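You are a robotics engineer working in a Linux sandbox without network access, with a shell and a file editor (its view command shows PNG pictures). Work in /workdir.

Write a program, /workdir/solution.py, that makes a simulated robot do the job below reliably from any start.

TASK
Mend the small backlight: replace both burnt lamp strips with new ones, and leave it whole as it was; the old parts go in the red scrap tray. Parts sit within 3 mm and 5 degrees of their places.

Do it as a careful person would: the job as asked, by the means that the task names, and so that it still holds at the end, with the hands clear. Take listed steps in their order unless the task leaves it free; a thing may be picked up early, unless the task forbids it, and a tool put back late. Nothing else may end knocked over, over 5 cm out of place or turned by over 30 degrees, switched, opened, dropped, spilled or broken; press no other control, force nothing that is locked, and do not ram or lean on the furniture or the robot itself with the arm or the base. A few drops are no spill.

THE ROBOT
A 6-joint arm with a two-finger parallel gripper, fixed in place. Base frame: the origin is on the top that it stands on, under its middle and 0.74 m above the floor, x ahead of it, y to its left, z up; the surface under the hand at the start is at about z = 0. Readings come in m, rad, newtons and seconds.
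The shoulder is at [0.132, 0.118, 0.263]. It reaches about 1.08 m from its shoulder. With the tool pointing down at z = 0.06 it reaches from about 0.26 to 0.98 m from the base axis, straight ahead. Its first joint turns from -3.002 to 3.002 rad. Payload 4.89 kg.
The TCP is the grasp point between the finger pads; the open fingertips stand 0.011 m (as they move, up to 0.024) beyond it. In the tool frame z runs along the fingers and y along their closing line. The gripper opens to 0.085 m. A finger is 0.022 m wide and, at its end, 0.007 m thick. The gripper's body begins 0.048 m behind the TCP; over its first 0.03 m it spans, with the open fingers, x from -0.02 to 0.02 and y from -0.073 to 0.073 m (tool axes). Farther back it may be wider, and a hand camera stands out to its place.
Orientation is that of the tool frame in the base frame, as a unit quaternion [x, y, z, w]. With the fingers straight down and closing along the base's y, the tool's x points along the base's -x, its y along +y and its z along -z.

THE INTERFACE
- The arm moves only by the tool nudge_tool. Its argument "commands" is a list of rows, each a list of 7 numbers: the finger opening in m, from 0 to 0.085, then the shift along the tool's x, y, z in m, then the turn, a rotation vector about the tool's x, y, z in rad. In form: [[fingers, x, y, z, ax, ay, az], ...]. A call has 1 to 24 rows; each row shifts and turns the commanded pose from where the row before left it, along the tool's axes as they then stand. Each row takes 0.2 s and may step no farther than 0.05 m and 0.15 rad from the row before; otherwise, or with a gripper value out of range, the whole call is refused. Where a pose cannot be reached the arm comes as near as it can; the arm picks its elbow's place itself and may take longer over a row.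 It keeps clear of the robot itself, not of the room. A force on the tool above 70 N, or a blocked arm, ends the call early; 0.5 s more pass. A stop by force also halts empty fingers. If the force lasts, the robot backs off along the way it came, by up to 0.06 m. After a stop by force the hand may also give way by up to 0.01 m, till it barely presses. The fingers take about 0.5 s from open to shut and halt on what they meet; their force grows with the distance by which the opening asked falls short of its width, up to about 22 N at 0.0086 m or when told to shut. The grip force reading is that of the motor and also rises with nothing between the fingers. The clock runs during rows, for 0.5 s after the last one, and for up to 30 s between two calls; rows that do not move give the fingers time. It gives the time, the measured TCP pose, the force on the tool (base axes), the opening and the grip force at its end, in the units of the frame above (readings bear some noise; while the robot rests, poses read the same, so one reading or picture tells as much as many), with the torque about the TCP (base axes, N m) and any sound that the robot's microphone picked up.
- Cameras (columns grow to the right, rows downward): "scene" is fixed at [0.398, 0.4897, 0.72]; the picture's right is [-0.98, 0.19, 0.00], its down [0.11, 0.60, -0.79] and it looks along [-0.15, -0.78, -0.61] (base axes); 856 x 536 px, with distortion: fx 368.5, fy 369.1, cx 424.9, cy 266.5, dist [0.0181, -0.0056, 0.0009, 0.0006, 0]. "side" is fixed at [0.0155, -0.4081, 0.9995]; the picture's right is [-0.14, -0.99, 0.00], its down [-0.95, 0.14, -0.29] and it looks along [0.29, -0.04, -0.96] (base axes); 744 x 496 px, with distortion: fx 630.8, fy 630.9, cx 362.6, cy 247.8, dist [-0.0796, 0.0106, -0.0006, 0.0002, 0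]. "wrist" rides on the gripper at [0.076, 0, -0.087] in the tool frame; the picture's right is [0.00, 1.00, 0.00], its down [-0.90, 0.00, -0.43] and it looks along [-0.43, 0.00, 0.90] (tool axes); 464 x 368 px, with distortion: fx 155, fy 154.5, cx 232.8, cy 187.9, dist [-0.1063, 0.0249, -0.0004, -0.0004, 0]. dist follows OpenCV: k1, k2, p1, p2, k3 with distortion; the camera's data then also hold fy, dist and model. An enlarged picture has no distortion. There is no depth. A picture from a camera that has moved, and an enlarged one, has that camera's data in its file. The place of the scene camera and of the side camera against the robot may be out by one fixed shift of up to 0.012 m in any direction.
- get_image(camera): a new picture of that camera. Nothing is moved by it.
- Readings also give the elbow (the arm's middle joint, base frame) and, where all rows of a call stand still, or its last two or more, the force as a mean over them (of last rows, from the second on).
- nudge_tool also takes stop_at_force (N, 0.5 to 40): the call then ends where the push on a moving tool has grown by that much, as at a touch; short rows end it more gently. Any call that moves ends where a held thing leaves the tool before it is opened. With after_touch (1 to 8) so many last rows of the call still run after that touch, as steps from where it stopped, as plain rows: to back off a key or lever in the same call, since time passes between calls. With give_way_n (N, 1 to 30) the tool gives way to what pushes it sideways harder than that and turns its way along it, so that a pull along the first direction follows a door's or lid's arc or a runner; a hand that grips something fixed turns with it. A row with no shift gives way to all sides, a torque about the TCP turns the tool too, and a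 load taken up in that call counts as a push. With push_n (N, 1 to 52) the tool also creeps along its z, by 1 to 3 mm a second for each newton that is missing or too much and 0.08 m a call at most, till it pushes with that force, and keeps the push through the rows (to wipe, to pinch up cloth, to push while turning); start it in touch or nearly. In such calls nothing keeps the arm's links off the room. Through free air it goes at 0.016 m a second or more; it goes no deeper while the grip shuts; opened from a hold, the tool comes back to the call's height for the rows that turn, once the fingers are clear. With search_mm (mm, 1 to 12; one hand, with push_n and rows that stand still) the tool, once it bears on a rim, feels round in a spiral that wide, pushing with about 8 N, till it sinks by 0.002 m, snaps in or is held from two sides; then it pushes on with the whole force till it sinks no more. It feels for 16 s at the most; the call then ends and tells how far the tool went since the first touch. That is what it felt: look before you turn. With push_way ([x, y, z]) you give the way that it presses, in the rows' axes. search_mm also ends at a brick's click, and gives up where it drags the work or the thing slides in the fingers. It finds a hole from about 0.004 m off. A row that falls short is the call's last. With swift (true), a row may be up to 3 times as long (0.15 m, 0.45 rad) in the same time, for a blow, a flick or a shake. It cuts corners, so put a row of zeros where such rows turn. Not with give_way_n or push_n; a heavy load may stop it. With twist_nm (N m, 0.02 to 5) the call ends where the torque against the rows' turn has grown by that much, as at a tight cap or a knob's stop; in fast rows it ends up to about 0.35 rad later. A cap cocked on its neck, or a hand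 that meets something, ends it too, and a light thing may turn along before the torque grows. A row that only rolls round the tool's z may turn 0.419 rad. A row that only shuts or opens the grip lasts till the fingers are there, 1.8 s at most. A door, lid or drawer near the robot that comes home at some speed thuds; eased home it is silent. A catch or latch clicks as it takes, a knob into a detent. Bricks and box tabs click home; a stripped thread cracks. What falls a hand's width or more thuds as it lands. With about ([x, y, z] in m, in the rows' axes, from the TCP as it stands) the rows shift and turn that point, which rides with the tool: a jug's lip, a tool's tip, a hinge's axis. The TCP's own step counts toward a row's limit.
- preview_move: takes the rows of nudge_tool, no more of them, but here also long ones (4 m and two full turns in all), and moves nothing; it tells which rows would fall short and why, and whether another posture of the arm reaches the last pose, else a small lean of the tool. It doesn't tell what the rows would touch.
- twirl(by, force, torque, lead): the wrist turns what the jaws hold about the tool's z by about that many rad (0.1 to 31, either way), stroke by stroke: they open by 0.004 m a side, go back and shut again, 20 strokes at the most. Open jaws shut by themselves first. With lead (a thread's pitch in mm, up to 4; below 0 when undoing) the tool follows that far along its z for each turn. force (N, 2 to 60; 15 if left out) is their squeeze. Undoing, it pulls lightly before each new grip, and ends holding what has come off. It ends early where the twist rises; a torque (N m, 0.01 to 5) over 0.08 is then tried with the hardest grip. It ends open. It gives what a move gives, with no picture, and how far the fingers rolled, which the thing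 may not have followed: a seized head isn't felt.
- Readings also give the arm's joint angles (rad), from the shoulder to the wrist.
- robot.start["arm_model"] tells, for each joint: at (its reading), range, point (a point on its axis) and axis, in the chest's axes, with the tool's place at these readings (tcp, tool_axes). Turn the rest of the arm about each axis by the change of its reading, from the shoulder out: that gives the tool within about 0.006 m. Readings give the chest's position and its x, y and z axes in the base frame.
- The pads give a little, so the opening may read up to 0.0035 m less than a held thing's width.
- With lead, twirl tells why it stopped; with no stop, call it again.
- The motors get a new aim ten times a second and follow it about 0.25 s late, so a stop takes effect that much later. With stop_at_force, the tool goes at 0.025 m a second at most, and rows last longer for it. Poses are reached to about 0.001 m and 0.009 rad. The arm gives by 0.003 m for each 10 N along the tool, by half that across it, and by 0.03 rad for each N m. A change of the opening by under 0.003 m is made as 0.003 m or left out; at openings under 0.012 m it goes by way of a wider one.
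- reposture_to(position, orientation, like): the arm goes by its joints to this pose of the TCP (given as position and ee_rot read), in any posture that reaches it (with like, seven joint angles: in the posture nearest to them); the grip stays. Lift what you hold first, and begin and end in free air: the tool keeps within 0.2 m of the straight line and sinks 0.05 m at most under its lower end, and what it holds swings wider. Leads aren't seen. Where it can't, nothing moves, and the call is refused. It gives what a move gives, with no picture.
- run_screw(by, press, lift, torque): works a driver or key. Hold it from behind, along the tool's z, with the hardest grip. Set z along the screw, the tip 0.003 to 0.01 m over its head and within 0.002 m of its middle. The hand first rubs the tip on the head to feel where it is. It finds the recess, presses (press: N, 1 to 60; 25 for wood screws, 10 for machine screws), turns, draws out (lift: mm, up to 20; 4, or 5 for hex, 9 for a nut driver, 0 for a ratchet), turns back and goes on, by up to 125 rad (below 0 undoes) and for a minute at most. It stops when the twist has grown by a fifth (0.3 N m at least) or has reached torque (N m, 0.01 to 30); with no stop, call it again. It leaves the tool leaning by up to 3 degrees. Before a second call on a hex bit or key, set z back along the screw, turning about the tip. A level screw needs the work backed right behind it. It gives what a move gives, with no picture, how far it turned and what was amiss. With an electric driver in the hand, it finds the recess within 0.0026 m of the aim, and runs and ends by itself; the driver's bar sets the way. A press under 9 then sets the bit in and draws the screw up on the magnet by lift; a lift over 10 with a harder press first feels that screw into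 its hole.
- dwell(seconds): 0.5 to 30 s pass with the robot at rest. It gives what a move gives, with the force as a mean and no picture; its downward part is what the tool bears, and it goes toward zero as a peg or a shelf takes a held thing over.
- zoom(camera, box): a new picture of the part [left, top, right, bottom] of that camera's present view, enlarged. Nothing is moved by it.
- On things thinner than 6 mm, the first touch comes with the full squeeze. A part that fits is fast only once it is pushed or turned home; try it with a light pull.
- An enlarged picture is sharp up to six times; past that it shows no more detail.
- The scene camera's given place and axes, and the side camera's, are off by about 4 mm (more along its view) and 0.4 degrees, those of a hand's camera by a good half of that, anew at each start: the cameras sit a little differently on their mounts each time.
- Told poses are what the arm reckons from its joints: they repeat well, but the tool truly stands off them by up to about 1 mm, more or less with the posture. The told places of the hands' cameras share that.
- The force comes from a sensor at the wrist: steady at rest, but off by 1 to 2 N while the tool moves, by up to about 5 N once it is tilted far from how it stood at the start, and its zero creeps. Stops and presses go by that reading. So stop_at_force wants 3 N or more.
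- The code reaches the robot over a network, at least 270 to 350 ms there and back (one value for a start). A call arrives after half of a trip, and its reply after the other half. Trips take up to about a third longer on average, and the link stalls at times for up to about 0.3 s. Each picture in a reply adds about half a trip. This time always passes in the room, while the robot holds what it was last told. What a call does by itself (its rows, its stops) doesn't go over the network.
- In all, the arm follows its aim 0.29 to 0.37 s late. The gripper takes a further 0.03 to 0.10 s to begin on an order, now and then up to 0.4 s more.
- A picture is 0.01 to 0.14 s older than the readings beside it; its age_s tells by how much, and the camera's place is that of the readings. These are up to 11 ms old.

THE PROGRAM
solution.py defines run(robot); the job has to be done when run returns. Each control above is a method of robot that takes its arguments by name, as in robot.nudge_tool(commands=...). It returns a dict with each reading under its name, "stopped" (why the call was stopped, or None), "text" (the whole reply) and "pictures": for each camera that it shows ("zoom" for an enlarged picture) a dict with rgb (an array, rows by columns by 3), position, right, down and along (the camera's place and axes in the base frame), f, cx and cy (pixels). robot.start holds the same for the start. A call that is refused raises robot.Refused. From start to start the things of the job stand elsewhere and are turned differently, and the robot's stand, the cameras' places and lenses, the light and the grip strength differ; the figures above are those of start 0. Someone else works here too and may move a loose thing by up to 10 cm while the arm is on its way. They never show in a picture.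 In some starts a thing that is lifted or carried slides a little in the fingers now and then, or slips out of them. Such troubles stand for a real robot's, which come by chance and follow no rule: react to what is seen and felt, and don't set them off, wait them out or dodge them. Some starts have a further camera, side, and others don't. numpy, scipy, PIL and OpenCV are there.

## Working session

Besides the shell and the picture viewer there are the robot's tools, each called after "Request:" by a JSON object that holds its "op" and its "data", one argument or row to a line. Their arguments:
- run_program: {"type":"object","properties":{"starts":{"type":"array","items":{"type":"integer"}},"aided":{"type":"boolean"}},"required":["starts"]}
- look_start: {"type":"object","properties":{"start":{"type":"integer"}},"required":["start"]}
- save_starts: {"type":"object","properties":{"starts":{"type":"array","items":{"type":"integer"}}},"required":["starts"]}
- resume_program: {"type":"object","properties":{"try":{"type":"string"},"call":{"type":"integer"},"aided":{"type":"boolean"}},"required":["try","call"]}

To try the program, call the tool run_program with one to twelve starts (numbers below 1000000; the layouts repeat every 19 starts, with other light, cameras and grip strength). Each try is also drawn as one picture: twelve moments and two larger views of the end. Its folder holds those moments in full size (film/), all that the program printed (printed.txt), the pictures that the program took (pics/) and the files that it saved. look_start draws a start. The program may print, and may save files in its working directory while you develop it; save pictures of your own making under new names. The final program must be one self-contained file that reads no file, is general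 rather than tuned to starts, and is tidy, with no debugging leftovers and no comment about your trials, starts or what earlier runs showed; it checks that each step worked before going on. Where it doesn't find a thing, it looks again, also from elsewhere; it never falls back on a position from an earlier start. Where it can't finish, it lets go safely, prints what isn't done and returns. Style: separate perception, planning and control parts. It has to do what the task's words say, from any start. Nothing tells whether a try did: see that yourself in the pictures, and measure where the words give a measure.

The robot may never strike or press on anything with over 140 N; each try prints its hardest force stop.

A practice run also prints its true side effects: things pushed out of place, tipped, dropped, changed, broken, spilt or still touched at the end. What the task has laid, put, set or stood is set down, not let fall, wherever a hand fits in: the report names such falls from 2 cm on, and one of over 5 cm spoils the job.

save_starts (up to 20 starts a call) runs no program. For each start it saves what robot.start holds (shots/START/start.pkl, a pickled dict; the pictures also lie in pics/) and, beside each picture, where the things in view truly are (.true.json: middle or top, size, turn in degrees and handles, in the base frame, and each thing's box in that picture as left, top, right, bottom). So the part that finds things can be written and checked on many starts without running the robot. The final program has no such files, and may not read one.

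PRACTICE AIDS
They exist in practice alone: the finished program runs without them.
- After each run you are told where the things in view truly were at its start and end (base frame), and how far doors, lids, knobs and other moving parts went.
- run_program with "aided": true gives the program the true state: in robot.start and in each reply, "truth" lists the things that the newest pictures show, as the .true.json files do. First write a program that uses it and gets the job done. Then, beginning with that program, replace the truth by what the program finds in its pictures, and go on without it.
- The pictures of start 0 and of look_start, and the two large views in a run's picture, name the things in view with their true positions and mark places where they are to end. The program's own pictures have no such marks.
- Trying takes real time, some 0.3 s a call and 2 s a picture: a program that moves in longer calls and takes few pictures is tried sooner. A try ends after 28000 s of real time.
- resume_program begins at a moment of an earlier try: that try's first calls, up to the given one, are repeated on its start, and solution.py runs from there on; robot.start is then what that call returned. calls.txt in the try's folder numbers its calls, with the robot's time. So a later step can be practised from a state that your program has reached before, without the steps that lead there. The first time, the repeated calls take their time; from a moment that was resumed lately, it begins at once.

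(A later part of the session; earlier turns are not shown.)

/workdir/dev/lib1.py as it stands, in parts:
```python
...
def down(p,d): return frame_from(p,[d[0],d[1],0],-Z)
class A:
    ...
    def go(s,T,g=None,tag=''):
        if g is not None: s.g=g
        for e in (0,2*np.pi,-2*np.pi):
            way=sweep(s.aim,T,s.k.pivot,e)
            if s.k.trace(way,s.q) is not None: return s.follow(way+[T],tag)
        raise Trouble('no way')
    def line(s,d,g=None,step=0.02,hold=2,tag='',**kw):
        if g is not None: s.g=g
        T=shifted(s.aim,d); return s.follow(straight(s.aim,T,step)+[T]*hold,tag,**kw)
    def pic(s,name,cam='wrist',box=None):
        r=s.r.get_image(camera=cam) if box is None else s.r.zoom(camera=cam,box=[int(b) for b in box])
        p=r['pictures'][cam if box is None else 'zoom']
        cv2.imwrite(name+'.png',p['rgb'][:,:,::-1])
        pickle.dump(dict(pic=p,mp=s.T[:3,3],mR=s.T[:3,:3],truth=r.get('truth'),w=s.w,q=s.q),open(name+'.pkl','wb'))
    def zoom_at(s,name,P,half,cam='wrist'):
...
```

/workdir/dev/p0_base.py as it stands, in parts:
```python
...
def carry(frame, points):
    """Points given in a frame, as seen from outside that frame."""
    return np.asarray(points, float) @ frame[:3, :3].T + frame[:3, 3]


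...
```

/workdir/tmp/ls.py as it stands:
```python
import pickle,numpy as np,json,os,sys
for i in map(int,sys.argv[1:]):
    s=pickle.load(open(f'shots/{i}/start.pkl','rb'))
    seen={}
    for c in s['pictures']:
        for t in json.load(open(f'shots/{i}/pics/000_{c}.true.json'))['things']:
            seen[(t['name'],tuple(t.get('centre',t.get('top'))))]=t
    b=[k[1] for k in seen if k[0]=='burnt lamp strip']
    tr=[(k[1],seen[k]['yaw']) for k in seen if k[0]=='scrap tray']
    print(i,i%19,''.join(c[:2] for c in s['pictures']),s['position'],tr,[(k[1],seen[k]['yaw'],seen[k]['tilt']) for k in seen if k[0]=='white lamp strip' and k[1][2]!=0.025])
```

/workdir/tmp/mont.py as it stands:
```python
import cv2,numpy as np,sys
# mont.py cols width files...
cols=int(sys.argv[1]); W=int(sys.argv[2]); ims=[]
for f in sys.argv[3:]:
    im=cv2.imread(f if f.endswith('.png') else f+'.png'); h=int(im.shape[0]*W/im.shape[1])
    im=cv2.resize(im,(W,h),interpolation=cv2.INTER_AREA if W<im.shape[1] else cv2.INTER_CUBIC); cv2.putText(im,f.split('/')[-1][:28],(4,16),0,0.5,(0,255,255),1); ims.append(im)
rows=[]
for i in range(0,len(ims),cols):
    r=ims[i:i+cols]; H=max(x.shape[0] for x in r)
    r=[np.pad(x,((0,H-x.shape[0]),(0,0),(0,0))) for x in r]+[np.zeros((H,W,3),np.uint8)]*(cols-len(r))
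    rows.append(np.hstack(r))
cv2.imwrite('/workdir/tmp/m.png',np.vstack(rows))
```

View /workdir/start0/pics/000_scene.png

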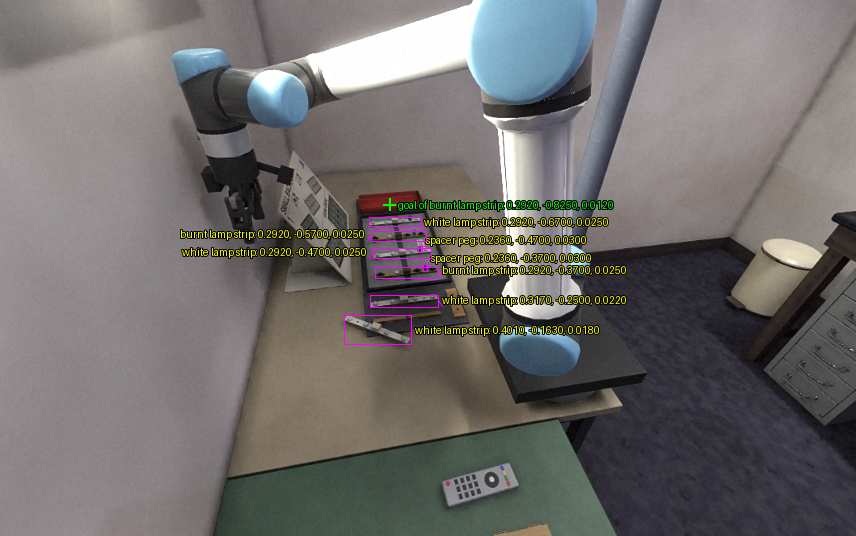

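```bash
cd /workdir; python3 tmp/ls.py $(seq 0 37); cat dev/e4.py; cat shots/0/pics/000_scene.true.json | head -c 3000; ls runs/*
```

```text
0 0 scwrsi [0.6138, -0.1812, 0.333] [((0.292, -0.825, 0.012), -90.0)] [((0.401, -0.163, 0.018), 55.0, 0), ((0.317, -0.25, 0.022), -90.0, 0)]
1 1 scwrsi [-0.0279, -0.56, 0.315] [((0.192, -0.825, 0.012), -90.0)] [((0.292, -0.125, 0.01), 104.0, 180), ((0.217, -0.25, 0.022), -90.0, 0)]
2 2 scwrsi [0.0744, -0.5296, 0.2532] [((0.292, -0.825, 0.012), -90.0)] [((0.317, -0.19, 0.022), -90.0, 0), ((0.317, -0.25, 0.022), -90.0, 0)]
3 3 scwrsi [0.5818, 0.1901, 0.246] [((0.719, -0.306, 0.012), -45.0)] [((0.288, 0.161, 0.022), -45.0, 0), ((0.33, 0.118, 0.022), -45.0, 0)]
4 4 scwrsi [0.525, -0.1639, 0.2789] [((0.175, -0.292, 0.012), 180.0)] [((0.856, -0.319, 0.015), 130.0, 9), ((0.75, -0.317, 0.022), 180.0, 0)]
5 5 scwrsi [0.0652, -0.6082, 0.2843] [((0.292, -0.775, 0.012), -90.0)] [((0.344, -0.108, 0.018), 92.0, 0), ((0.317, -0.2, 0.022), -90.0, 0)]
6 6 scwrsi [0.3356, -0.4579, 0.2982] [((0.292, -0.825, 0.012), -90.0)] [((0.338, -0.144, 0.015), 142.0, 9), ((0.395, -0.277, 0.017), -107.0, 90)]
7 7 scwrsi [0.2163, -0.4152, 0.3033] [((0.292, -0.775, 0.012), -90.0)] [((0.317, -0.14, 0.022), -90.0, 0), ((0.317, -0.2, 0.022), -90.0, 0)]
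8 8 scwrsi [0.2141, -0.3994, 0.3214] [((0.175, -0.292, 0.012), 180.0)] [((0.863, -0.315, 0.01), -163.0, 4), ((0.75, -0.317, 0.022), 180.0, 0)]
9 9 scwrsi [0.1337, -0.5498, 0.3139] [((0.292, -0.825, 0.012), -90.0)] [((0.364, -0.144, 0.017), 135.0, 18), ((0.317, -0.25, 0.022), -90.0, 0)]
10 10 scwrsi [0.5015, -0.123, 0.2454] [((0.292, -0.825, 0.012), -90.0)] [((0.3, -0.153, 0.018), -102.0, 0), ((0.361, -0.22, 0.018), 81.0, 5)]
11 11 scwrsi [0.3366, -0.3298, 0.2511] [((0.292, -0.825, 0.012), -90.0)] [((0.331, -0.22, 0.022), 100.0, 139), ((0.317, -0.25, 0.022), -90.0, 0)]
12 12 scwrsi [0.4191, -0.3541, 0.2603] [((0.292, -0.775, 0.012), -90.0)] [((0.33, -0.091, 0.013), 114.0, 25), ((0.317, -0.2, 0.022), -90.0, 0)]
13 13 scwrsi [0.3481, -0.4836, 0.326] [((0.292, -0.825, 0.012), -90.0)] [((0.343, -0.142, 0.014), 50.0, 10), ((0.317, -0.25, 0.022), -90.0, 0)]
14 14 scwrsi [0.4759, 0.0435, 0.3533] [((0.175, -0.292, 0.012), -180.0)] [((0.856, -0.289, 0.015), -137.0, 9), ((0.75, -0.317, 0.022), 180.0, 0)]
15 15 scwrsi [0.539, -0.1693, 0.2582] [((0.292, -0.825, 0.012), -90.0)] [((0.398, -0.16, 0.018), 122.0, 9), ((0.317, -0.25, 0.022), -90.0, 0)]
16 16 scwrsi [-0.0119, -0.4847, 0.3202] [((0.292, -0.825, 0.012), -90.0)] [((0.317, -0.19, 0.022), -90.0, 0), ((0.317, -0.25, 0.022), -90.0, 0)]
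17 17 scwrsi [-0.0432, -0.5586, 0.3546] [((0.292, -0.825, 0.012), -90.0)] [((0.299, -0.153, 0.018), 111.0, 9), ((0.31, -0.221, 0.018), 92.0, 0)]
18 18 scwrsi [0.3813, -0.3003, 0.3509] [((0.292, -0.825, 0.012), -90.0)] [((0.317, -0.19, 0.022), -90.0, 0), ((0.317, -0.25, 0.022), -90.0, 0)]
19 0 scwrsi [0.474, -0.3495, 0.2462] [((0.292, -0.825, 0.012), -90.0)] [((0.401, -0.163, 0.018), 55.0, 0), ((0.317, -0.25, 0.022), -90.0, 0)]
20 1 scwrsi [0.2956, -0.5307, 0.3214] [((0.192, -0.825, 0.012), -90.0)] [((0.292, -0.125, 0.01), 104.0, 180), ((0.217, -0.25, 0.022), -90.0, 0)]
21 2 scwrsi [0.3708, -0.2619, 0.3218] [((0.292, -0.825, 0.012), -90.0)] [((0.317, -0.19, 0.022), -90.0, 0), ((0.317, -0.25, 0.022), -90.0, 0)]
22 3 scwrsi [0.4182, 0.2431, 0.2737] [((0.719, -0.306, 0.012), -45.0)] [((0.288, 0.161, 0.022), -45.0, 0), ((0.33, 0.118, 0.022), -45.0, 0)]
23 4 scwrsi [0.4382, -0.0299, 0.2594] [((0.175, -0.292, 0.012), 180.0)] [((0.856, -0.319, 0.015), 130.0, 9), ((0.75, -0.317, 0.022), 180.0, 0)]
24 5 scwrsi [0.4327, -0.2241, 0.2677] [((0.292, -0.775, 0.012), -90.0)] [((0.344, -0.108, 0.018), 92.0, 0), ((0.317, -0.2, 0.022), -90.0, 0)]
25 6 scwrsi [0.2854, -0.4485, 0.3471] [((0.292, -0.825, 0.012), -90.0)] [((0.338, -0.144, 0.015), 142.0, 9), ((0.395, -0.277, 0.017), -107.0, 90)]
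26 7 scwrsi [0.3387, -0.2945, 0.3293] [((0.292, -0.775, 0.012), -90.0)] [((0.317, -0.14, 0.022), -90.0, 0), ((0.317, -0.2, 0.022), -90.0, 0)]
27 8 scwrsi [0.515, 0.0264, 0.2995] [((0.175, -0.292, 0.012), -180.0)] [((0.862, -0.315, 0.01), -163.0, 4), ((0.75, -0.317, 0.022), -180.0, 0)]
28 9 scwrsi [0.5704, -0.1859, 0.2491] [((0.292, -0.825, 0.012), -90.0)] [((0.364, -0.145, 0.017), 135.0, 18), ((0.317, -0.25, 0.022), -90.0, 0)]
29 10 scwrsi [0.2897, -0.5552, 0.2905] [((0.292, -0.825, 0.012), -90.0)] [((0.3, -0.153, 0.018), -102.0, 0), ((0.361, -0.22, 0.018), 81.0, 5)]
30 11 scwrsi [0.3583, -0.2969, 0.3423] [((0.292, -0.825, 0.012), -90.0)] [((0.331, -0.22, 0.022), 100.0, 139), ((0.317, -0.25, 0.022), -90.0, 0)]
31 12 scwrsi [0.4331, -0.3209, 0.3164] [((0.292, -0.775, 0.012), -90.0)] [((0.33, -0.091, 0.013), 114.0, 25), ((0.317, -0.2, 0.022), -90.0, 0)]
32 13 scwrsi [0.1258, -0.5784, 0.2955] [((0.292, -0.825, 0.012), -90.0)] [((0.343, -0.141, 0.014), 50.0, 10), ((0.317, -0.25, 0.022), -90.0, 0)]
33 14 scwrsi [0.2516, -0.5327, 0.3177] [((0.175, -0.292, 0.012), -180.0)] [((0.856, -0.289, 0.015), -137.0, 9), ((0.75, -0.317, 0.022), 180.0, 0)]
34 15 scwrsi [0.3511, -0.5199, 0.3215] [((0.292, -0.825, 0.012), -90.0)] [((0.398, -0.16, 0.018), 122.0, 9), ((0.317, -0.25, 0.022), -90.0, 0)]
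35 16 scwrsi [0.2162, -0.5342, 0.3119] [((0.292, -0.825, 0.012), -90.0)] [((0.317, -0.19, 0.022), -90.0, 0), ((0.317, -0.25, 0.022), -90.0, 0)]
36 17 scwrsi [0.4461, -0.3432, 0.3055] [((0.292, -0.825, 0.012), -90.0)] [((0.299, -0.153, 0.018), 111.0, 9), ((0.31, -0.221, 0.018), 92.0, 0)]
37 18 scwrsi [0.4269, -0.4638, 0.3299] [((0.292, -0.825, 0.012), -90.0)] [((0.317, -0.19, 0.022), -90.0, 0), ((0.317, -0.25, 0.022), -90.0, 0)]
import pickle
np.set_printoptions(precision=4,suppress=True,linewidth=200)
KNOWN={'stopped','text','clock','position','ee_rot','contact_force','ft_torque','width','gripper_force','joint angles','elbow','chest position','chest axes','truth','pictures',"joints allow a turn about the tool's z of"}
def down(p,d): return frame_from(p,[d[0],d[1],0],-Z)
class A:
    def __init__(s,robot):
        s.r=robot; s.k=Kinematics(robot.start); s.take(robot.start); s.aim=s.T; s.g=0.085; s.out=open('log.txt','w',buffering=1); s.cams=robot.start['pictures']
    def take(s,r):
        s.T=pose(r['position'],Rotation.from_quat(r['ee_rot']).as_matrix()); s.q=np.array(r['joint angles'])[s.k.used]; s.w=r['width']; s.last=r
    def rows(s,way):
        out=[];c=s.aim
        for T in way:
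            d=inverse(c)@T; out.append([s.g,*map(float,d[:3,3]),*map(float,rotvec(d))]); c=T
        return out
    def follow(s,way,tag='',**kw):
        for i in range(0,len(way),24):
            r=s.r.nudge_tool(commands=s.rows(way[i:i+24]),**kw); s.take(r); s.aim=way[i:i+24][-1]
            ex={k:v for k,v in r.items() if k not in KNOWN}
            if r['stopped'] or any('reach' in k for k in ex): break
        print(f"{tag:8s} t={r['clock']} p={s.T[:3,3]} err={(s.T-s.aim)[:3,3]*1e3} F={r['contact_force']} w={s.w} gf={r['gripper_force']} stop={r['stopped']}",ex,file=s.out)
        if r['stopped']: s.aim=s.T
        if any('reach' in k for k in ex): raise Trouble('short')
        return r
    def go(s,T,g=None,tag=''):
        if g is not None: s.g=g
        for e in (0,2*np.pi,-2*np.pi):
            way=sweep(s.aim,T,s.k.pivot,e)
            if s.k.trace(way,s.q) is not None: return s.follow(way+[T],tag)
        raise Trouble('no way')
    def line(s,d,g=None,step=0.02,hold=2,tag='',**kw):
        if g is not None: s.g=g
        T=shifted(s.aim,d); return s.follow(straight(s.aim,T,step)+[T]*hold,tag,**kw)
    def pic(s,name,cam='wrist',box=None):
        r=s.r.get_image(camera=cam) if box is None else s.r.zoom(camera=cam,box=[int(b) for b in box])
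        p=r['pictures'][cam if box is None else 'zoom']
        cv2.imwrite(name+'.png',p['rgb'][:,:,::-1])
        pickle.dump(dict(pic=p,mp=s.T[:3,3],mR=s.T[:3,:3],truth=r.get('truth'),w=s.w,q=s.q),open(name+'.pkl','wb'))
    def zoom_at(s,name,P,half,cam='wrist'):
        if cam=='wrist':
            C=carry(s.T,[0.076,0,-0.087]); M=np.array([[0,1,0],[-0.9025,0,-0.4308],[-0.4308,0,0.9025]])@s.T[:3,:3].T; c=s.cams['wrist']
        else:
            c=s.cams[cam]; C=c['position']; M=np.array([c['right'],c['down'],c['along']])
        f,cx,cy,k=c['f'],c['cx'],c['cy'],c['dist']; H,W=c['rgb'].shape[:2]
        Xc=M@(np.array(P)-C); x=Xc[:2]/Xc[2]; r2=x@x; x=x*(1+k[0]*r2+k[1]*r2*r2); u=x*f+[cx,cy]; h=half*f/Xc[2]
        b=np.clip([u[0]-h,u[1]-h*0.7,u[0]+h,u[1]+h*0.7],0,[W,H,W,H])
        if b[2]-b[0]>10 and b[3]-b[1]>10: s.pic(name,cam,b)
#RUN
def run(robot):
    a=A(robot)
    def shots(tag,targets):
        for k,(P,h) in enumerate(targets): a.zoom_at(f'{tag}_{k}',P,h)
    a.go(down([0.3,-0.40,0.25],(-1,0)))
    S=[0.292,-0.47,0.025]
    for tag,p,d in [('A',[0.31,-0.47,0.08],(-1,0)),('B',[0.23,-0.47,0.12],(-1,0)),('C',[0.292,-0.41,0.08],(0.2,1)),('D',[0.27,-0.47,0.10],(1,0.01)),('E',[0.33,-0.53,0.08],(-0.5,-1)),('F',[0.38,-0.40,0.18],(-1,0))]:
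        a.go(down(p,d))
        shots(tag,[([0.232,-0.47,0.025],0.05),([0.292,-0.47,0.025],0.05),([0.352,-0.47,0.025],0.05)])
    for tag,p,d in [('G',[0.28,-0.25,0.10],(-1,0)),('H',[0.22,-0.27,0.12],(-0.5,-1)),('I',[0.36,-0.22,0.10],(-1,0))]:
        a.go(down(p,d))
        shots(tag,[([0.183,-0.22,0.02],0.07),([0.26,-0.22,0.02],0.07),([0.14,-0.17,0.08],0.12)])
    a.go(down([0.30,-0.80,0.15],(-1,0))); shots('J',[([0.292,-0.825,0.02],0.17)])
    a.go(down([0.30,-0.76,0.15],(0,1))); shots('K',[([0.292,-0.825,0.02],0.17)])
    a.go(down([0.236,-0.37,0.10],(-1,0)),g=0.03)
    a.line([0,0,0.0485-0.1]); a.line([0,0,0],g=0); a.zoom_at('peg0',a.T[:3,3]-[0,0,0.02],0.025); a.line([0,0,0.012],step=0.004,tag='pull'); a.line([0,0,0.03])
    a.go(down([0.292,-0.42,0.2],(0,-1)))
    a.go(pose(a.aim[:3,3],turn([0,0.9,0])@a.aim[:3,:3])); a.zoom_at('pegs',carry(a.T,[0,0,0.02]),0.03,'scene')
    a.go(down([0.33,-0.42,0.2],(-1,0))); a.line([0,0,-0.13]); a.line([0,0,-0.04],stop_at_force=3,tag='stand'); a.line([0,0,0],g=0.03); a.line([0,0,0.04])
    a.zoom_at('stand',[0.33,-0.42,0.03],0.03,'scene')
    a.go(down([0.292,-0.37,0.08],(-1,0)),g=0.035); a.line([0,0,0.0485-0.08]); a.line([0,0,0],g=0)
    shots('held',[([0.236,-0.37,0.023],0.05),([0.292,-0.37,0.03],0.05)])
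    for i in range(6): a.line([0,0,0.002],tag='pull')
    a.line([0,0,0.03]); a.go(down([0.292,-0.825,0.09],(-1,0))); a.line([0,0,-0.055],stop_at_force=3,tag='tray'); a.line([0,0,0],g=0.035); a.line([0,0,0.05])
    for tag,p,d in [('L',[0.33,-0.37,0.08],(-1,0)),('M',[0.292,-0.34,0.08],(0,1))]:
        a.go(down(p,d),g=0.085)
        shots(tag,[([0.292,-0.37,0.02],0.12),([0.292,-0.37,0.02],0.03),([0.236,-0.37,0.02],0.03),([0.372,-0.37,0.02],0.03),([0.33,-0.42,0.02],0.04)])
    a.go(down([0.40,-0.05,0.08],(-1,0)),g=0.0); a.line([0,0,-0.07],stop_at_force=3,tag='table'); a.line([0,0,0.05]); a.zoom_at('f0',carry(a.T,[0,0,0.01]),0.04)
    for g in (0.02,0.03,0.05,0.085):
        a.line([0,0,0],g=g); a.zoom_at(f'f{g}',carry(a.T,[0,0,0.01]),0.06);  a.line([0,0,-0.07],stop_at_force=3,tag='table'); a.line([0,0,0.05])
{"time_s": 0.0, "things": [{"name": "white lamp strip", "centre": [0.401, -0.163, 0.018], "size": [0.018, 0.186, 0.02], "yaw": 55.0, "tilt": 0, "foot_top_z": [0.008, 0.029], "box": [344, 315, 411, 344]}, {"name": "spacer peg", "centre": [0.236, -0.37, 0.03], "size": [0.013, 0.013, 0.03], "yaw": -90.0, "tilt": 0, "foot_top_z": [0.014, 0.045], "box": [423, 264, 427, 271]}, {"name": "white lamp strip", "centre": [0.292, -0.47, 0.025], "size": [0.018, 0.186, 0.02], "yaw": -90.0, "tilt": 0, "foot_top_z": [0.015, 0.035], "box": [373, 248, 431, 258]}, {"name": "spacer peg", "centre": [0.236, -0.47, 0.03], "size": [0.013, 0.013, 0.03], "yaw": -90.0, "tilt": 0, "foot_top_z": [0.014, 0.045], "box": [418, 246, 422, 252]}, {"name": "white lamp strip", "centre": [0.317, -0.25, 0.022], "size": [0.018, 0.186, 0.02], "yaw": -90.0, "tilt": 0, "foot_top_z": [0.012, 0.032], "box": [370, 295, 438, 307]}, {"name": "spacer peg", "centre": [0.236, -0.57, 0.03], "size": [0.013, 0.013, 0.03],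 "yaw": -90.0, "tilt": 0, "foot_top_z": [0.014, 0.045]}, {"name": "white lamp strip", "centre": [0.292, -0.67, 0.025], "size": [0.018, 0.186, 0.02], "yaw": -90.0, "tilt": 0, "foot_top_z": [0.015, 0.035], "box": [369, 217, 420, 226]}, {"name": "spacer peg", "centre": [0.236, -0.67, 0.03], "size": [0.013, 0.013, 0.03], "yaw": -90.0, "tilt": 0, "foot_top_z": [0.014, 0.045]}, {"name": "burnt lamp strip", "centre": [0.292, -0.37, 0.025], "size": [0.018, 0.186, 0.02], "yaw": -90.0, "tilt": 0, "foot_top_z": [0.015, 0.035], "box": [375, 267, 438, 278]}, {"name": "burnt lamp strip", "centre": [0.292, -0.57, 0.025], "size": [0.018, 0.186, 0.02], "yaw": -90.0, "tilt": 0, "foot_top_z": [0.015, 0.035], "box": [371, 231, 426, 241]}, {"name": "scrap tray", "top": [0.292, -0.825, 0.012], "size": [0.109, 0.239], "yaw": -90.0}]}runs/002_start18:
a.png
b.png
c.png
calls.txt
d.png
e.png
f.png
film
film.png
leaf.png
pics
printed.txt
solution.py

runs/004_start18:
calls.txt
film
film.png
pics
printed.txt
s3.pkl
s3.png
s4.pkl
s4.png
s5.pkl
s5.png
solution.py
w0.pkl
w0.png
w1.pkl
w1.png
w2.pkl
w2.png
w3.pkl
w3.png
z1.pkl
z1.png
z2.pkl
z2.png
z3.pkl
z3.png
z4.pkl
z4.png
z5.pkl
z5.png
z6.pkl
z6.png
z7.pkl
z7.png

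runs/005_start1:
calls.txt
film
film.png
o0.pkl
o0.png
o1.pkl
o1.png
o2.pkl
o2.png
o3.pkl
o3.png
p0.pkl
p0.png
p1.pkl
p1.png
p2.pkl
p2.png
p3.pkl
p3.png
pics
printed.txt
s.pkl
s.png
solution.py

runs/005_start18:
calls.txt
film
film.png
pics
printed.txt
s5.pkl
s5.png
solution.py
w3.pkl
w3.png
w4.pkl
w4.png
w5.pkl
w5.png
z4.pkl
z4.png
z5.pkl
z5.png
z6.pkl
z6.png
z7.pkl
z7.png
z8.pkl
z8.png
z9.pkl
z9.png

runs/005_start6:
calls.txt
film
film.png
o0.pkl
o0.png
o1.pkl
o1.png
o2.pkl
o2.png
o3.pkl
o3.png
p0.pkl
p0.png
p1.pkl
p1.png
p2.pkl
p2.png
p3.pkl
p3.png
pics
printed.txt
s.pkl
s.png
solution.py

runs/006_start1:
calls.txt
film
film.png
log.txt
pics
printed.txt
solution.py

runs/007_start18:
A_0.pkl
A_0.png
A_1.pkl
A_1.png
A_2.pkl
A_2.png
A_3.pkl
A_3.png
B_0.pkl
B_0.png
B_1.pkl
B_1.png
B_2.pkl
B_2.png
B_3.pkl
B_3.png
C_0.pkl
C_0.png
C_1.pkl
C_1.png
C_2.pkl
C_2.png
C_3.pkl
C_3.png
D_0.pkl
D_0.png
D_1.pkl
D_1.png
D_2.pkl
D_2.png
D_3.pkl
D_3.png
calls.txt
film
film.png
full.pkl
full.png
log.txt
pics
printed.txt
raw.pkl
raw.png
solution.py

runs/008_start18:
A_0.pkl
A_0.png
A_1.pkl
A_1.png
A_2.pkl
A_2.png
B_0.pkl
B_0.png
B_1.pkl
B_1.png
B_2.pkl
B_2.png
C_0.pkl
C_0.png
C_1.pkl
C_1.png
C_2.pkl
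C_2.png
D_0.pkl
D_0.png
D_1.pkl
D_1.png
D_2.pkl
D_2.png
E_0.pkl
E_0.png
E_1.pkl
E_1.png
E_2.pkl
E_2.png
F_0.pkl
F_0.png
F_1.pkl
F_1.png
F_2.pkl
F_2.png
G_0.pkl
G_0.png
G_1.pkl
G_1.png
G_2.pkl
G_2.png
H_0.pkl
H_0.png
H_1.pkl
H_1.png
H_2.pkl
H_2.png
I_0.pkl
I_0.png
I_1.pkl
I_1.png
J_0.pkl
J_0.png
K_0.pkl
K_0.png
L_0.pkl
L_0.png
L_1.pkl
L_1.png
L_2.pkl
L_2.png
L_3.pkl
L_3.png
L_4.pkl
L_4.png
M_0.pkl
M_0.png
M_1.pkl
M_1.png
M_2.pkl
M_2.png
M_3.pkl
M_3.png
M_4.pkl
M_4.png
calls.txt
f0.02.pkl
f0.02.png
f0.03.pkl
f0.03.png
f0.05.pkl
f0.05.png
f0.085.pkl
f0.085.png
f0.pkl
f0.png
film
film.png
held_0.pkl
held_0.png
held_1.pkl
held_1.png
log.txt
peg0.pkl
peg0.png
pegs.pkl
pegs.png
pics
printed.txt
solution.py
stand.pkl
stand.png
```

View /workdir/runs/002_start18/leaf.png

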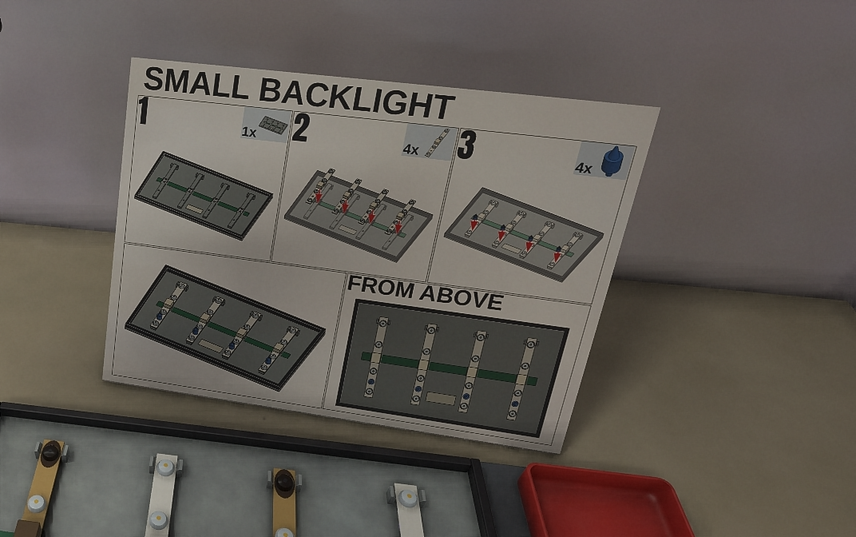

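```bash
cd /workdir/runs/008_start18; cat log.txt | cut -c1-200 | tail -60; python3 ../../tmp/mont.py 4 464 G_0 H_0 I_0 G_2 L_0 L_1 L_2 L_3 M_0 M_1 peg0 held_0 held_1 J_0 f0.03 f0.085
```

```text
         t=2.0 p=[ 0.3    -0.3998  0.25  ] err=[0.  0.2 0. ] F=[0.9, 0.1, -0.1] w=0.0853 gf=0.0 stop=None {}
         t=4.4 p=[ 0.3099 -0.47    0.0799] err=[-0.1  0.  -0.1] F=[0.2, 0.4, 0.0] w=0.0853 gf=0.0 stop=None {}
         t=7.7 p=[ 0.2303 -0.4693  0.12  ] err=[0.3 0.7 0. ] F=[0.3, 0.0, -0.1] w=0.0853 gf=0.1 stop=None {}
         t=13.2 p=[ 0.2922 -0.4098  0.0794] err=[ 0.2  0.2 -0.6] F=[0.1, -0.4, 0.1] w=0.0853 gf=0.1 stop=None {}
         t=18.1 p=[ 0.2698 -0.47    0.0993] err=[-0.2  0.  -0.7] F=[0.4, 0.2, -0.1] w=0.0853 gf=0.1 stop=None {}
         t=28.4 p=[ 0.3301 -0.5298  0.0794] err=[ 0.1  0.2 -0.6] F=[-0.2, -0.4, 0.3] w=0.0853 gf=0.0 stop=None {}
         t=32.9 p=[ 0.3803 -0.3998  0.1793] err=[ 0.3  0.2 -0.7] F=[0.3, -0.3, -0.6] w=0.0853 gf=0.1 stop=None {}
         t=36.8 p=[ 0.2805 -0.2496  0.1001] err=[0.5 0.4 0.1] F=[0.4, -0.2, 0.5] w=0.0853 gf=0.2 stop=None {}
         t=41.3 p=[ 0.2203 -0.2695  0.1192] err=[ 0.3  0.5 -0.8] F=[0.5, 0.0, -0.6] w=0.0853 gf=0.0 stop=None {}
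         t=45.8 p=[ 0.3604 -0.2196  0.0992] err=[ 0.4  0.4 -0.8] F=[0.0, -0.7, -0.1] w=0.0853 gf=0.1 stop=None {}
         t=52.2 p=[ 0.2998 -0.8004  0.1495] err=[-0.2 -0.4 -0.5] F=[0.3, 0.1, 0.2] w=0.0853 gf=0.1 stop=None {}
         t=56.4 p=[ 0.3001 -0.7599  0.1501] err=[0.1 0.1 0.1] F=[0.0, -0.3, 0.1] w=0.0853 gf=0.1 stop=None {}
         t=60.7 p=[ 0.2361 -0.3698  0.1009] err=[0.1 0.2 0.9] F=[0.8, -0.3, -0.2] w=0.0302 gf=0.0 stop=None {}
         t=62.7 p=[ 0.2361 -0.3701  0.0494] err=[ 0.1 -0.1  0.9] F=[0.3, 0.1, 0.2] w=0.0302 gf=0.1 stop=None {'mean force': [0.35, -0.31, 0.27]}
         t=64.4 p=[ 0.2361 -0.3697  0.0499] err=[0.1 0.3 1.4] F=[0.2, 2.3, 2.0] w=0.013 gf=29.0 stop=None {'mean force': [0.14, 1.67, 1.95]}
pull     t=66.9 p=[ 0.2361 -0.3701  0.0611] err=[ 0.1 -0.1  0.6] F=[0.0, 0.3, -0.3] w=0.013 gf=28.8 stop=None {'mean force': [0.05, 0.07, -0.08], 'heard': 'pop'}
         t=68.6 p=[ 0.2362 -0.3696  0.0911] err=[0.2 0.4 0.6] F=[0.3, 0.3, -0.3] w=0.013 gf=28.8 stop=None {'mean force': [0.29, 0.51, -0.27]}
         t=72.4 p=[ 0.2924 -0.4203  0.2001] err=[ 0.4 -0.3  0.1] F=[0.0, -0.3, -0.5] w=0.013 gf=29.1 stop=None {}
         t=75.0 p=[ 0.2926 -0.42    0.2003] err=[0.6 0.  0.3] F=[-2.0, 2.8, -0.3] w=0.013 gf=28.0 stop=None {}
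         t=79.4 p=[ 0.33   -0.4201  0.2003] err=[ 0.  -0.1  0.3] F=[-0.2, -0.2, -0.1] w=0.013 gf=29.0 stop=None {}
         t=82.2 p=[ 0.3301 -0.4205  0.0701] err=[ 0.1 -0.5  0.1] F=[0.7, 0.1, 0.5] w=0.013 gf=28.8 stop=None {'mean force': [0.41, -0.14, 0.3]}
stand    t=84.4 p=[ 0.3302 -0.421   0.0482] err=[ 0.2 -1.  18.2] F=[0.2, -0.3, 0.5] w=0.013 gf=29.0 stop=stopped in row 2: the force on the tool changed by as much as was asked; the commanded pose now
         t=86.1 p=[ 0.3301 -0.4209  0.0482] err=[-0.1  0.1  0. ] F=[0.1, 0.3, 0.0] w=0.0295 gf=0.1 stop=None {'mean force': [0.24, 0.14, 0.24]}
         t=87.9 p=[ 0.33   -0.4196  0.0886] err=[-0.2  1.4  0.4] F=[0.2, -0.1, 0.0] w=0.0295 gf=0.0 stop=None {'mean force': [0.06, 0.14, -0.26]}
         t=90.0 p=[ 0.2921 -0.3689  0.0799] err=[ 0.1  1.1 -0.1] F=[0.5, -0.2, 0.0] w=0.0349 gf=0.0 stop=None {}
         t=91.7 p=[ 0.2921 -0.3693  0.0481] err=[ 0.1  0.7 -0.4] F=[0.1, -0.1, 0.5] w=0.0349 gf=0.1 stop=None {'mean force': [0.08, -0.02, 0.41]}
         t=93.5 p=[ 0.2921 -0.3692  0.0482] err=[ 0.1  0.8 -0.3] F=[0.0, 0.0, 0.4] w=0.018 gf=28.6 stop=None {'mean force': [0.09, 0.17, 0.7], 'heard': 'pop'}
pull     t=96.1 p=[ 0.2918 -0.3697  0.0504] err=[-0.2  0.3 -0.1] F=[3.1, -0.3, 1.1] w=0.018 gf=28.9 stop=None {'mean force': [2.27, 0.06, 0.8]}
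pull     t=97.6 p=[ 0.2918 -0.3695  0.0518] err=[-0.2  0.5 -0.7] F=[0.2, 0.1, -0.4] w=0.018 gf=28.8 stop=None {'mean force': [0.63, -0.02, -0.32]}
pull     t=99.2 p=[ 0.2919 -0.3694  0.0541] err=[-0.1  0.6 -0.4] F=[0.5, -0.1, -0.7] w=0.018 gf=28.8 stop=None {'mean force': [0.24, 0.12, -0.38]}
pull     t=100.7 p=[ 0.2919 -0.3697  0.0556] err=[-0.1  0.3 -0.9] F=[0.3, 0.3, -0.7] w=0.018 gf=28.6 stop=None {'mean force': [0.29, 0.26, -0.31]}
pull     t=102.3 p=[ 0.292  -0.3697  0.0578] err=[ 0.   0.3 -0.7] F=[0.1, 0.1, -0.4] w=0.018 gf=28.3 stop=None {'mean force': [0.23, 0.19, -0.39]}
pull     t=103.8 p=[ 0.292  -0.3695  0.0595] err=[ 0.   0.5 -1. ] F=[0.2, -0.2, -0.5] w=0.018 gf=29.0 stop=None {'mean force': [0.09, -0.01, -0.31]}
         t=105.6 p=[ 0.2919 -0.3696  0.0898] err=[-0.1  0.4 -0.7] F=[0.2, 0.1, -0.6] w=0.018 gf=29.3 stop=None {'mean force': [0.08, 0.29, -0.36]}
         t=109.5 p=[ 0.292  -0.8234  0.0913] err=[0.  1.6 1.3] F=[0.5, 0.2, -0.2] w=0.018 gf=28.7 stop=None {}
tray     t=112.7 p=[ 0.2922 -0.8244  0.0451] err=[ 0.2  0.6 10.1] F=[0.1, -0.2, 0.9] w=0.018 gf=28.6 stop=stopped in row 4: the force on the tool changed by as much as was asked; the commanded pose no
         t=114.4 p=[ 0.2922 -0.8242  0.0451] err=[0.  0.2 0. ] F=[0.0, 0.0, 0.4] w=0.0349 gf=0.1 stop=None {'mean force': [0.09, 0.05, 0.39]}
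         t=116.4 p=[ 0.2922 -0.8243  0.0947] err=[ 0.   0.1 -0.4] F=[0.1, 0.4, -0.7] w=0.0349 gf=0.1 stop=None {'mean force': [-0.07, 0.31, -0.24]}
         t=120.6 p=[ 0.3301 -0.3701  0.0801] err=[ 0.1 -0.1  0.1] F=[-0.3, -0.3, 0.2] w=0.0853 gf=0.0 stop=None {}
         t=126.9 p=[ 0.2921 -0.3392  0.0808] err=[0.1 0.8 0.8] F=[0.1, -0.2, 0.0] w=0.0853 gf=0.0 stop=None {}
         t=133.2 p=[ 0.4001 -0.0498  0.0809] err=[0.1 0.2 0.9] F=[0.3, -0.1, -0.1] w=0.0 gf=20.8 stop=None {}
table    t=136.8 p=[ 0.4005 -0.05    0.0237] err=[ 0.5  0.  13.7] F=[0.1, -0.1, 0.6] w=0.0 gf=21.5 stop=stopped in row 4: the force on the tool changed by as much as was asked; the commanded pose now 
         t=138.8 p=[ 0.4002 -0.0497  0.0732] err=[-0.3  0.3 -0.5] F=[0.2, 0.1, -0.2] w=0.0 gf=21.3 stop=None {'mean force': [-0.12, 0.26, -0.11]}
         t=141.0 p=[ 0.4002 -0.0498  0.0731] err=[-0.3  0.2 -0.6] F=[0.3, 0.2, -0.4] w=0.0202 gf=0.0 stop=None {'mean force': [0.22, 0.23, -0.28]}
table    t=144.8 p=[ 0.4006 -0.0503  0.0239] err=[ 0.1 -0.3 20.2] F=[0.1, 0.3, 2.6] w=0.0202 gf=0.1 stop=stopped in row 4: the force on the tool changed by as much as was asked; the commanded pose now
         t=146.8 p=[ 0.4001 -0.0492  0.0735] err=[-0.5  1.1 -0.4] F=[0.5, 0.5, -0.4] w=0.0202 gf=0.1 stop=None {'mean force': [-0.07, 0.46, -0.38]}
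         t=148.5 p=[ 0.4002 -0.0492  0.0734] err=[-0.4  1.1 -0.5] F=[-0.2, 0.3, -0.2] w=0.0299 gf=0.1 stop=None {'mean force': [0.21, 0.43, -0.45]}
table    t=152.3 p=[ 0.4003 -0.0498  0.0234] err=[-0.3  0.5 19.5] F=[0.3, 0.3, 0.7] w=0.0299 gf=0.1 stop=stopped in row 4: the force on the tool changed by as much as was asked; the commanded pose now
         t=154.3 p=[ 0.4    -0.0497  0.0728] err=[-0.3  0.1 -0.6] F=[0.2, 0.1, -0.3] w=0.0299 gf=0.1 stop=None {'mean force': [-0.17, 0.43, -0.06]}
         t=156.1 p=[ 0.4001 -0.0497  0.0727] err=[-0.2  0.1 -0.7] F=[-0.1, 0.3, 0.1] w=0.05 gf=0.1 stop=None {'mean force': [0.14, 0.14, -0.23]}
table    t=159.9 p=[ 0.4003 -0.0501  0.0205] err=[ 0.  -0.3 17.1] F=[-0.1, 1.5, 1.9] w=0.05 gf=0.1 stop=stopped in row 4: the force on the tool changed by as much as was asked; the commanded pose now 
         t=161.9 p=[ 0.4    -0.0492  0.0705] err=[-0.3  0.9 -0. ] F=[0.6, 0.1, -0.3] w=0.05 gf=0.1 stop=None {'mean force': [0.33, -0.02, -0.35]}
         t=163.9 p=[ 0.4    -0.0493  0.0704] err=[-0.3  0.8 -0.1] F=[0.5, -0.2, -0.4] w=0.085 gf=0.0 stop=None {'mean force': [0.46, -0.18, -0.39]}
table    t=168.1 p=[ 0.4007 -0.0499  0.0106] err=[ 0.4  0.2 10.1] F=[0.8, 0.5, 2.1] w=0.0853 gf=0.5 stop=stopped in row 4: the force on the tool changed by as much as was asked; the commanded pose now
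         t=170.0 p=[ 0.3998 -0.0495  0.0604] err=[-0.9  0.4 -0.2] F=[0.0, 0.0, -0.2] w=0.085 gf=0.0 stop=None {'mean force': [-0.27, 0.14, -0.21]}
```

View /workdir/tmp/m.png

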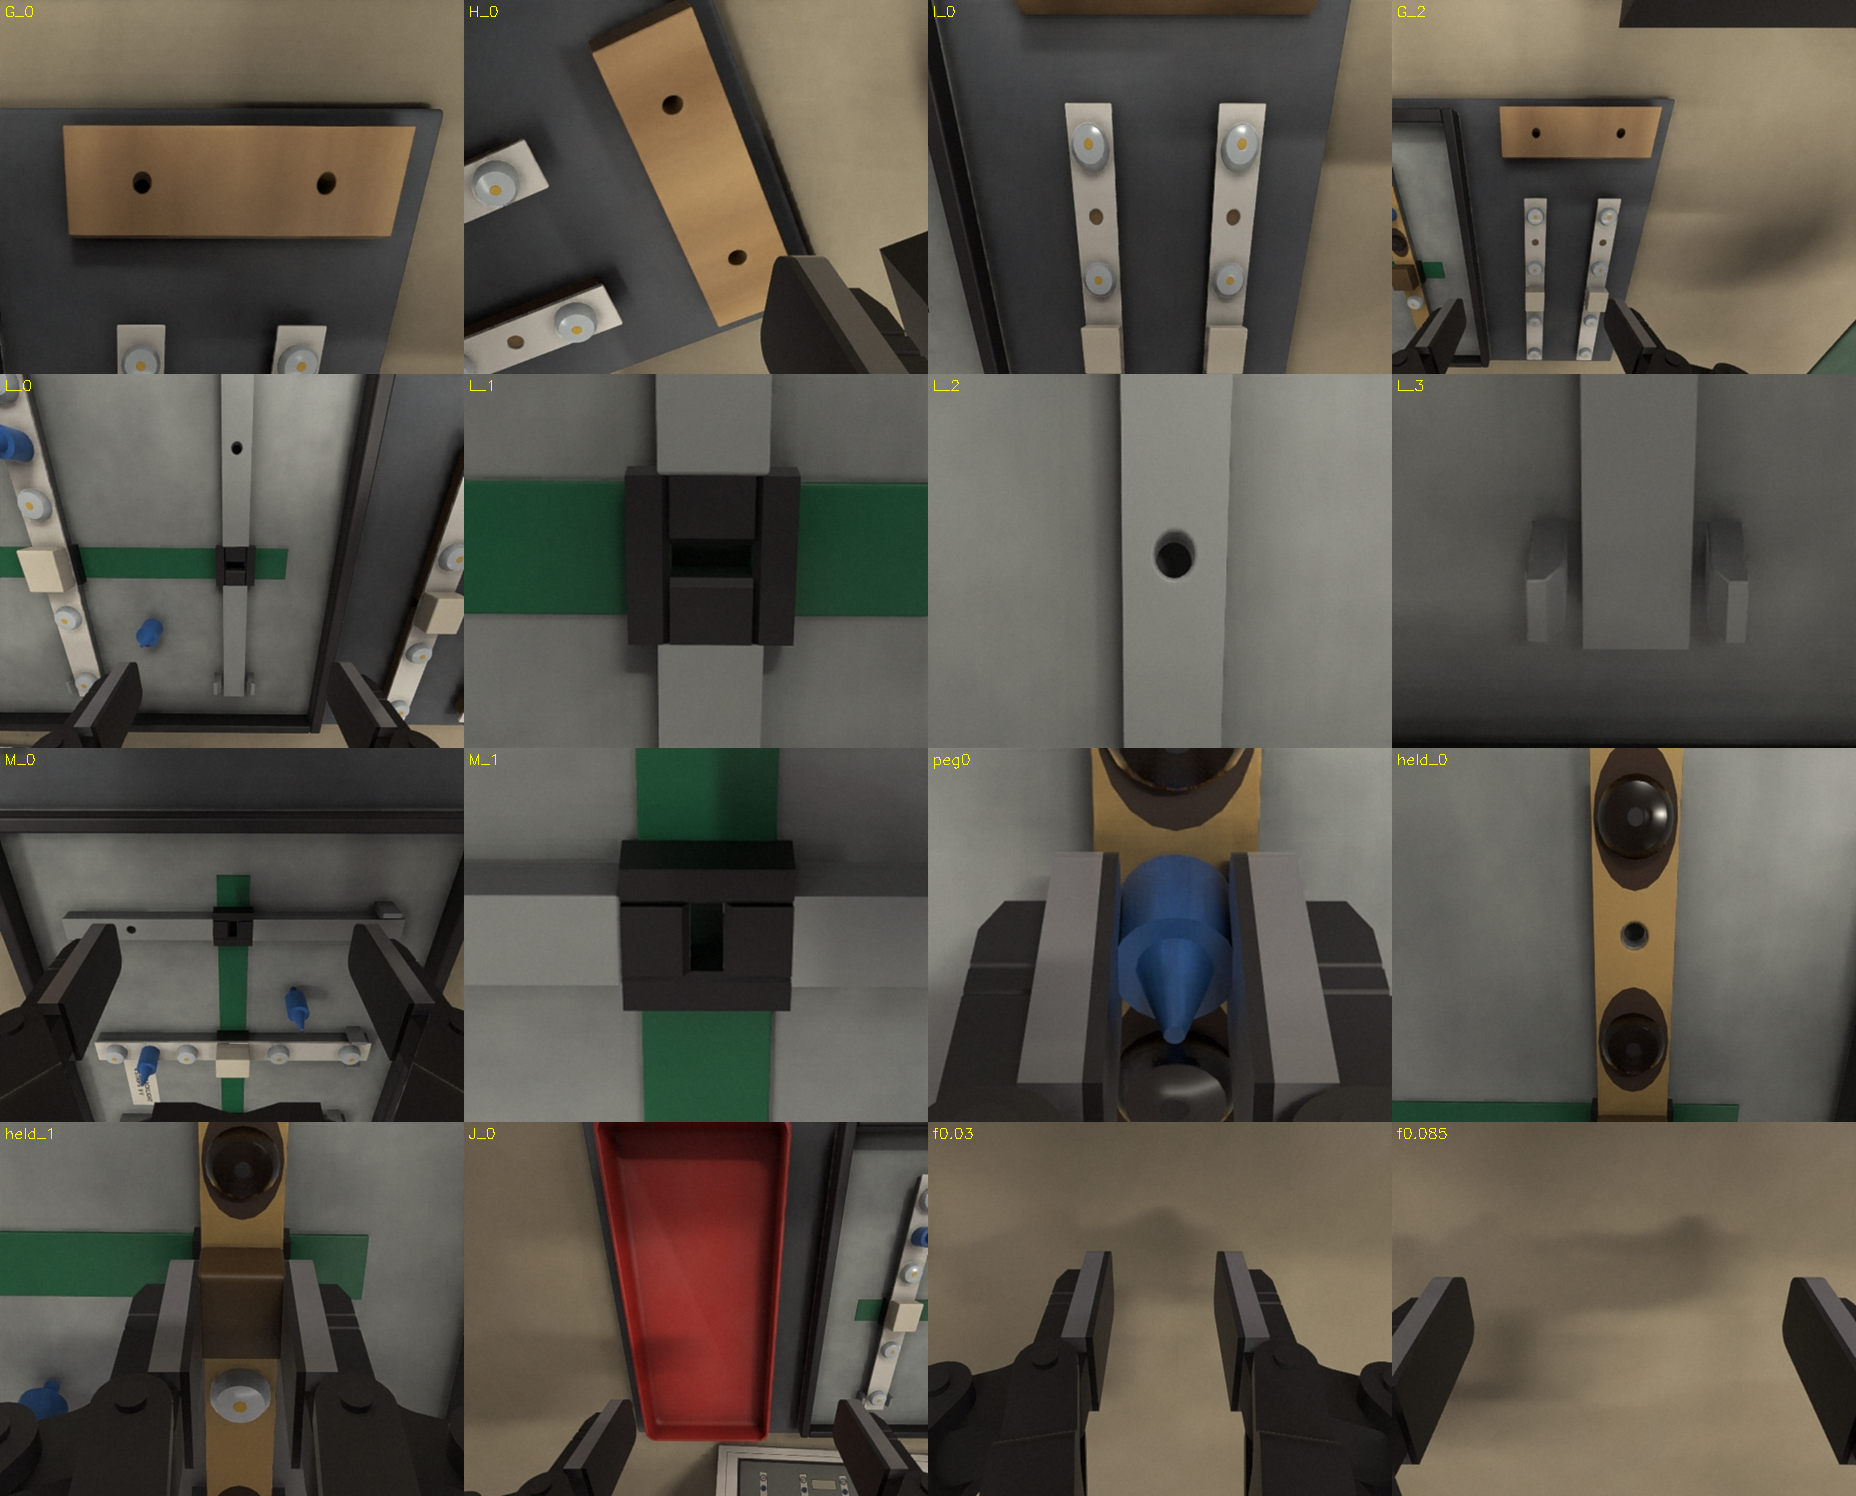

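```bash
cd /workdir; cat > dev/e5.py <<'EOF'
def run(robot):
    a=A(robot)
    D=(-1,0)
    def to(p,g=None,tag=''): a.go(down(p,D),g=g,tag=tag)
    def z(h,**k): return a.line([0,0,h-a.aim[2,3]],**k)
    def steps(h0,h1,tag,lim=25,dz=0.001):
        z(h0)
        while a.aim[2,3]>h1:
            r=a.line([0,0,-dz],tag=tag,hold=3)
            if r['contact_force'][2]>lim or r['stopped']: break
    def truth(tag):
        r=robot.get_image(camera='scene')
        print(tag,[(t['name'][:5],t.get('centre'),t['yaw'],t.get('tilt')) for t in r['truth'] if abs(t.get('centre',[0,0])[1]+0.37)<0.03 or t.get('centre',[0,0])[1]>-0.3],file=a.out)
    to([0.3,-0.40,0.25])
    to([0.236,-0.37,0.10],g=0.03); z(0.048); a.line([0,0,0],g=0); a.line([0,0,0.012],step=0.004,tag='pull'); z(0.09)
    to([0.181,-0.25,0.075]); a.zoom_at('park0',carry(a.T,[0,0,0.03]),0.04)
    steps(0.062,0.046,'park',lim=8); a.zoom_at('park1',carry(a.T,[0,0,0.03]),0.04); a.line([0,0,0],g=0.03); z(0.09); truth('parked')
    to([0.292,-0.37,0.08],g=0.035); z(0.0485); a.line([0,0,0],g=0.022); a.line([0,0,0],g=0.017,tag='g17'); a.line([0,0,0],g=0,tag='g0')
    for i in range(4): a.line([0,0,0.002],tag='pull')
    z(0.09); to([0.292,-0.845,0.09]); a.line([0,0,-0.055],stop_at_force=3,tag='tray'); a.line([0,0,0],g=0.035); z(0.1)
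    to([0.317,-0.25,0.1]); z(0.0455); a.line([0,0,0],g=0,tag='new'); z(0.09)
    to([0.292,-0.37,0.07]); a.zoom_at('ins0',carry(a.T,[0.04,0,0.03]),0.07)
    steps(0.058,0.040,'ins'); a.zoom_at('ins1',carry(a.T,[0.04,0,0.03]),0.07); truth('in')
    for i in range(8):
        r=a.line([0,0,0.001],tag='test',hold=3)
        if r['contact_force'][2]<-2.5: break
    z(0.0485); a.line([0,0,0],g=0.035); z(0.09); truth('released')
    to([0.181,-0.25,0.09],g=0.03); z(0.050); a.line([0,0,0],g=0,tag='peg'); z(0.09)
    to([0.236,-0.37,0.07]); a.zoom_at('peg0',carry(a.T,[0,0,0.03]),0.04)
    steps(0.059,0.040,'pegin'); truth('peg in')
    for i in range(8):
        r=a.line([0,0,0.001],tag='test',hold=3)
        if r['contact_force'][2]<-2.5: break
    z(0.048); a.line([0,0,0],g=0.03); z(0.12); truth('end'); a.pic('end','wrist',[0,0,464,368])
EOF
cat dev/p0_base.py dev/kin.py dev/lib1.py dev/e5.py > solution.py
```

```text
(no output)
```

Request:
{"op": "run_program", "data": {
  "starts": [18],
  "aided": true
}}

```text
start 18: the program ran to its end; ended at 188 s after 109 calls; force stops 0; side effects: none; picture: runs/009_start18/film.png
truly, at the start (base frame, m): white lamp strip middle [0.317, -0.19, 0.022], turned -90.0 degrees; spacer peg middle [0.236, -0.37, 0.03], turned -90.0 degrees; white lamp strip middle [0.292, -0.47, 0.025], turned -90.0 degrees; spacer peg middle [0.236, -0.47, 0.03], turned -90.0 degrees; white lamp strip middle [0.317, -0.25, 0.022], turned -90.0 degrees; spacer peg middle [0.236, -0.57, 0.03], turned -90.0 degrees; white lamp strip middle [0.292, -0.67, 0.025], turned -90.0 degrees; spacer peg middle [0.236, -0.67, 0.03], turned -90.0 degrees; burnt lamp strip middle [0.292, -0.37, 0.025], turned -90.0 degrees;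 burnt lamp strip middle [0.292, -0.57, 0.025], turned -90.0 degrees; scrap tray top [0.292, -0.825, 0.012], turned -90.0 degrees; backlight pan middle [0.292, -0.52, 0.017], turned -90.0 degrees; grey job board middle [0.292, -0.525, 0.01], turned -90.0 degrees; leaflet middle [0.554, -0.612, 0.133], turned -93.0 degrees
truly, at the end (base frame, m): white lamp strip middle [0.317, -0.19, 0.022], turned -90.0 degrees; spacer peg middle [0.233, -0.392, 0.021], turned 55.0 degrees; white lamp strip middle [0.292, -0.471, 0.025], turned -90.0 degrees; spacer peg middle [0.236, -0.471, 0.03], turned -90.0 degrees; white lamp strip middle [0.292, -0.371, 0.025], turned -90.0 degrees; spacer peg middle [0.236, -0.571, 0.03], turned -90.0 degrees; white lamp strip middle [0.292, -0.671, 0.025], turned -90.0 degrees; spacer peg middle [0.236, -0.671, 0.03], turned -90.0 degrees; burnt lamp strip middle [0.293, -0.845, 0.022], turned -90.0 degrees; burnt lamp strip middle [0.292, -0.571, 0.025], turned -90.0 degrees; scrap tray top [0.292, -0.825, 0.012], turned -90.0 degrees; grey job board middle [0.292, -0.525, 0.01], turned -90.0 degrees; backlight pan middle [0.292, -0.521, 0.017], turned -90.0 degrees; leaflet middle [0.554, -0.612, 0.133], turned -93.0 degrees
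```

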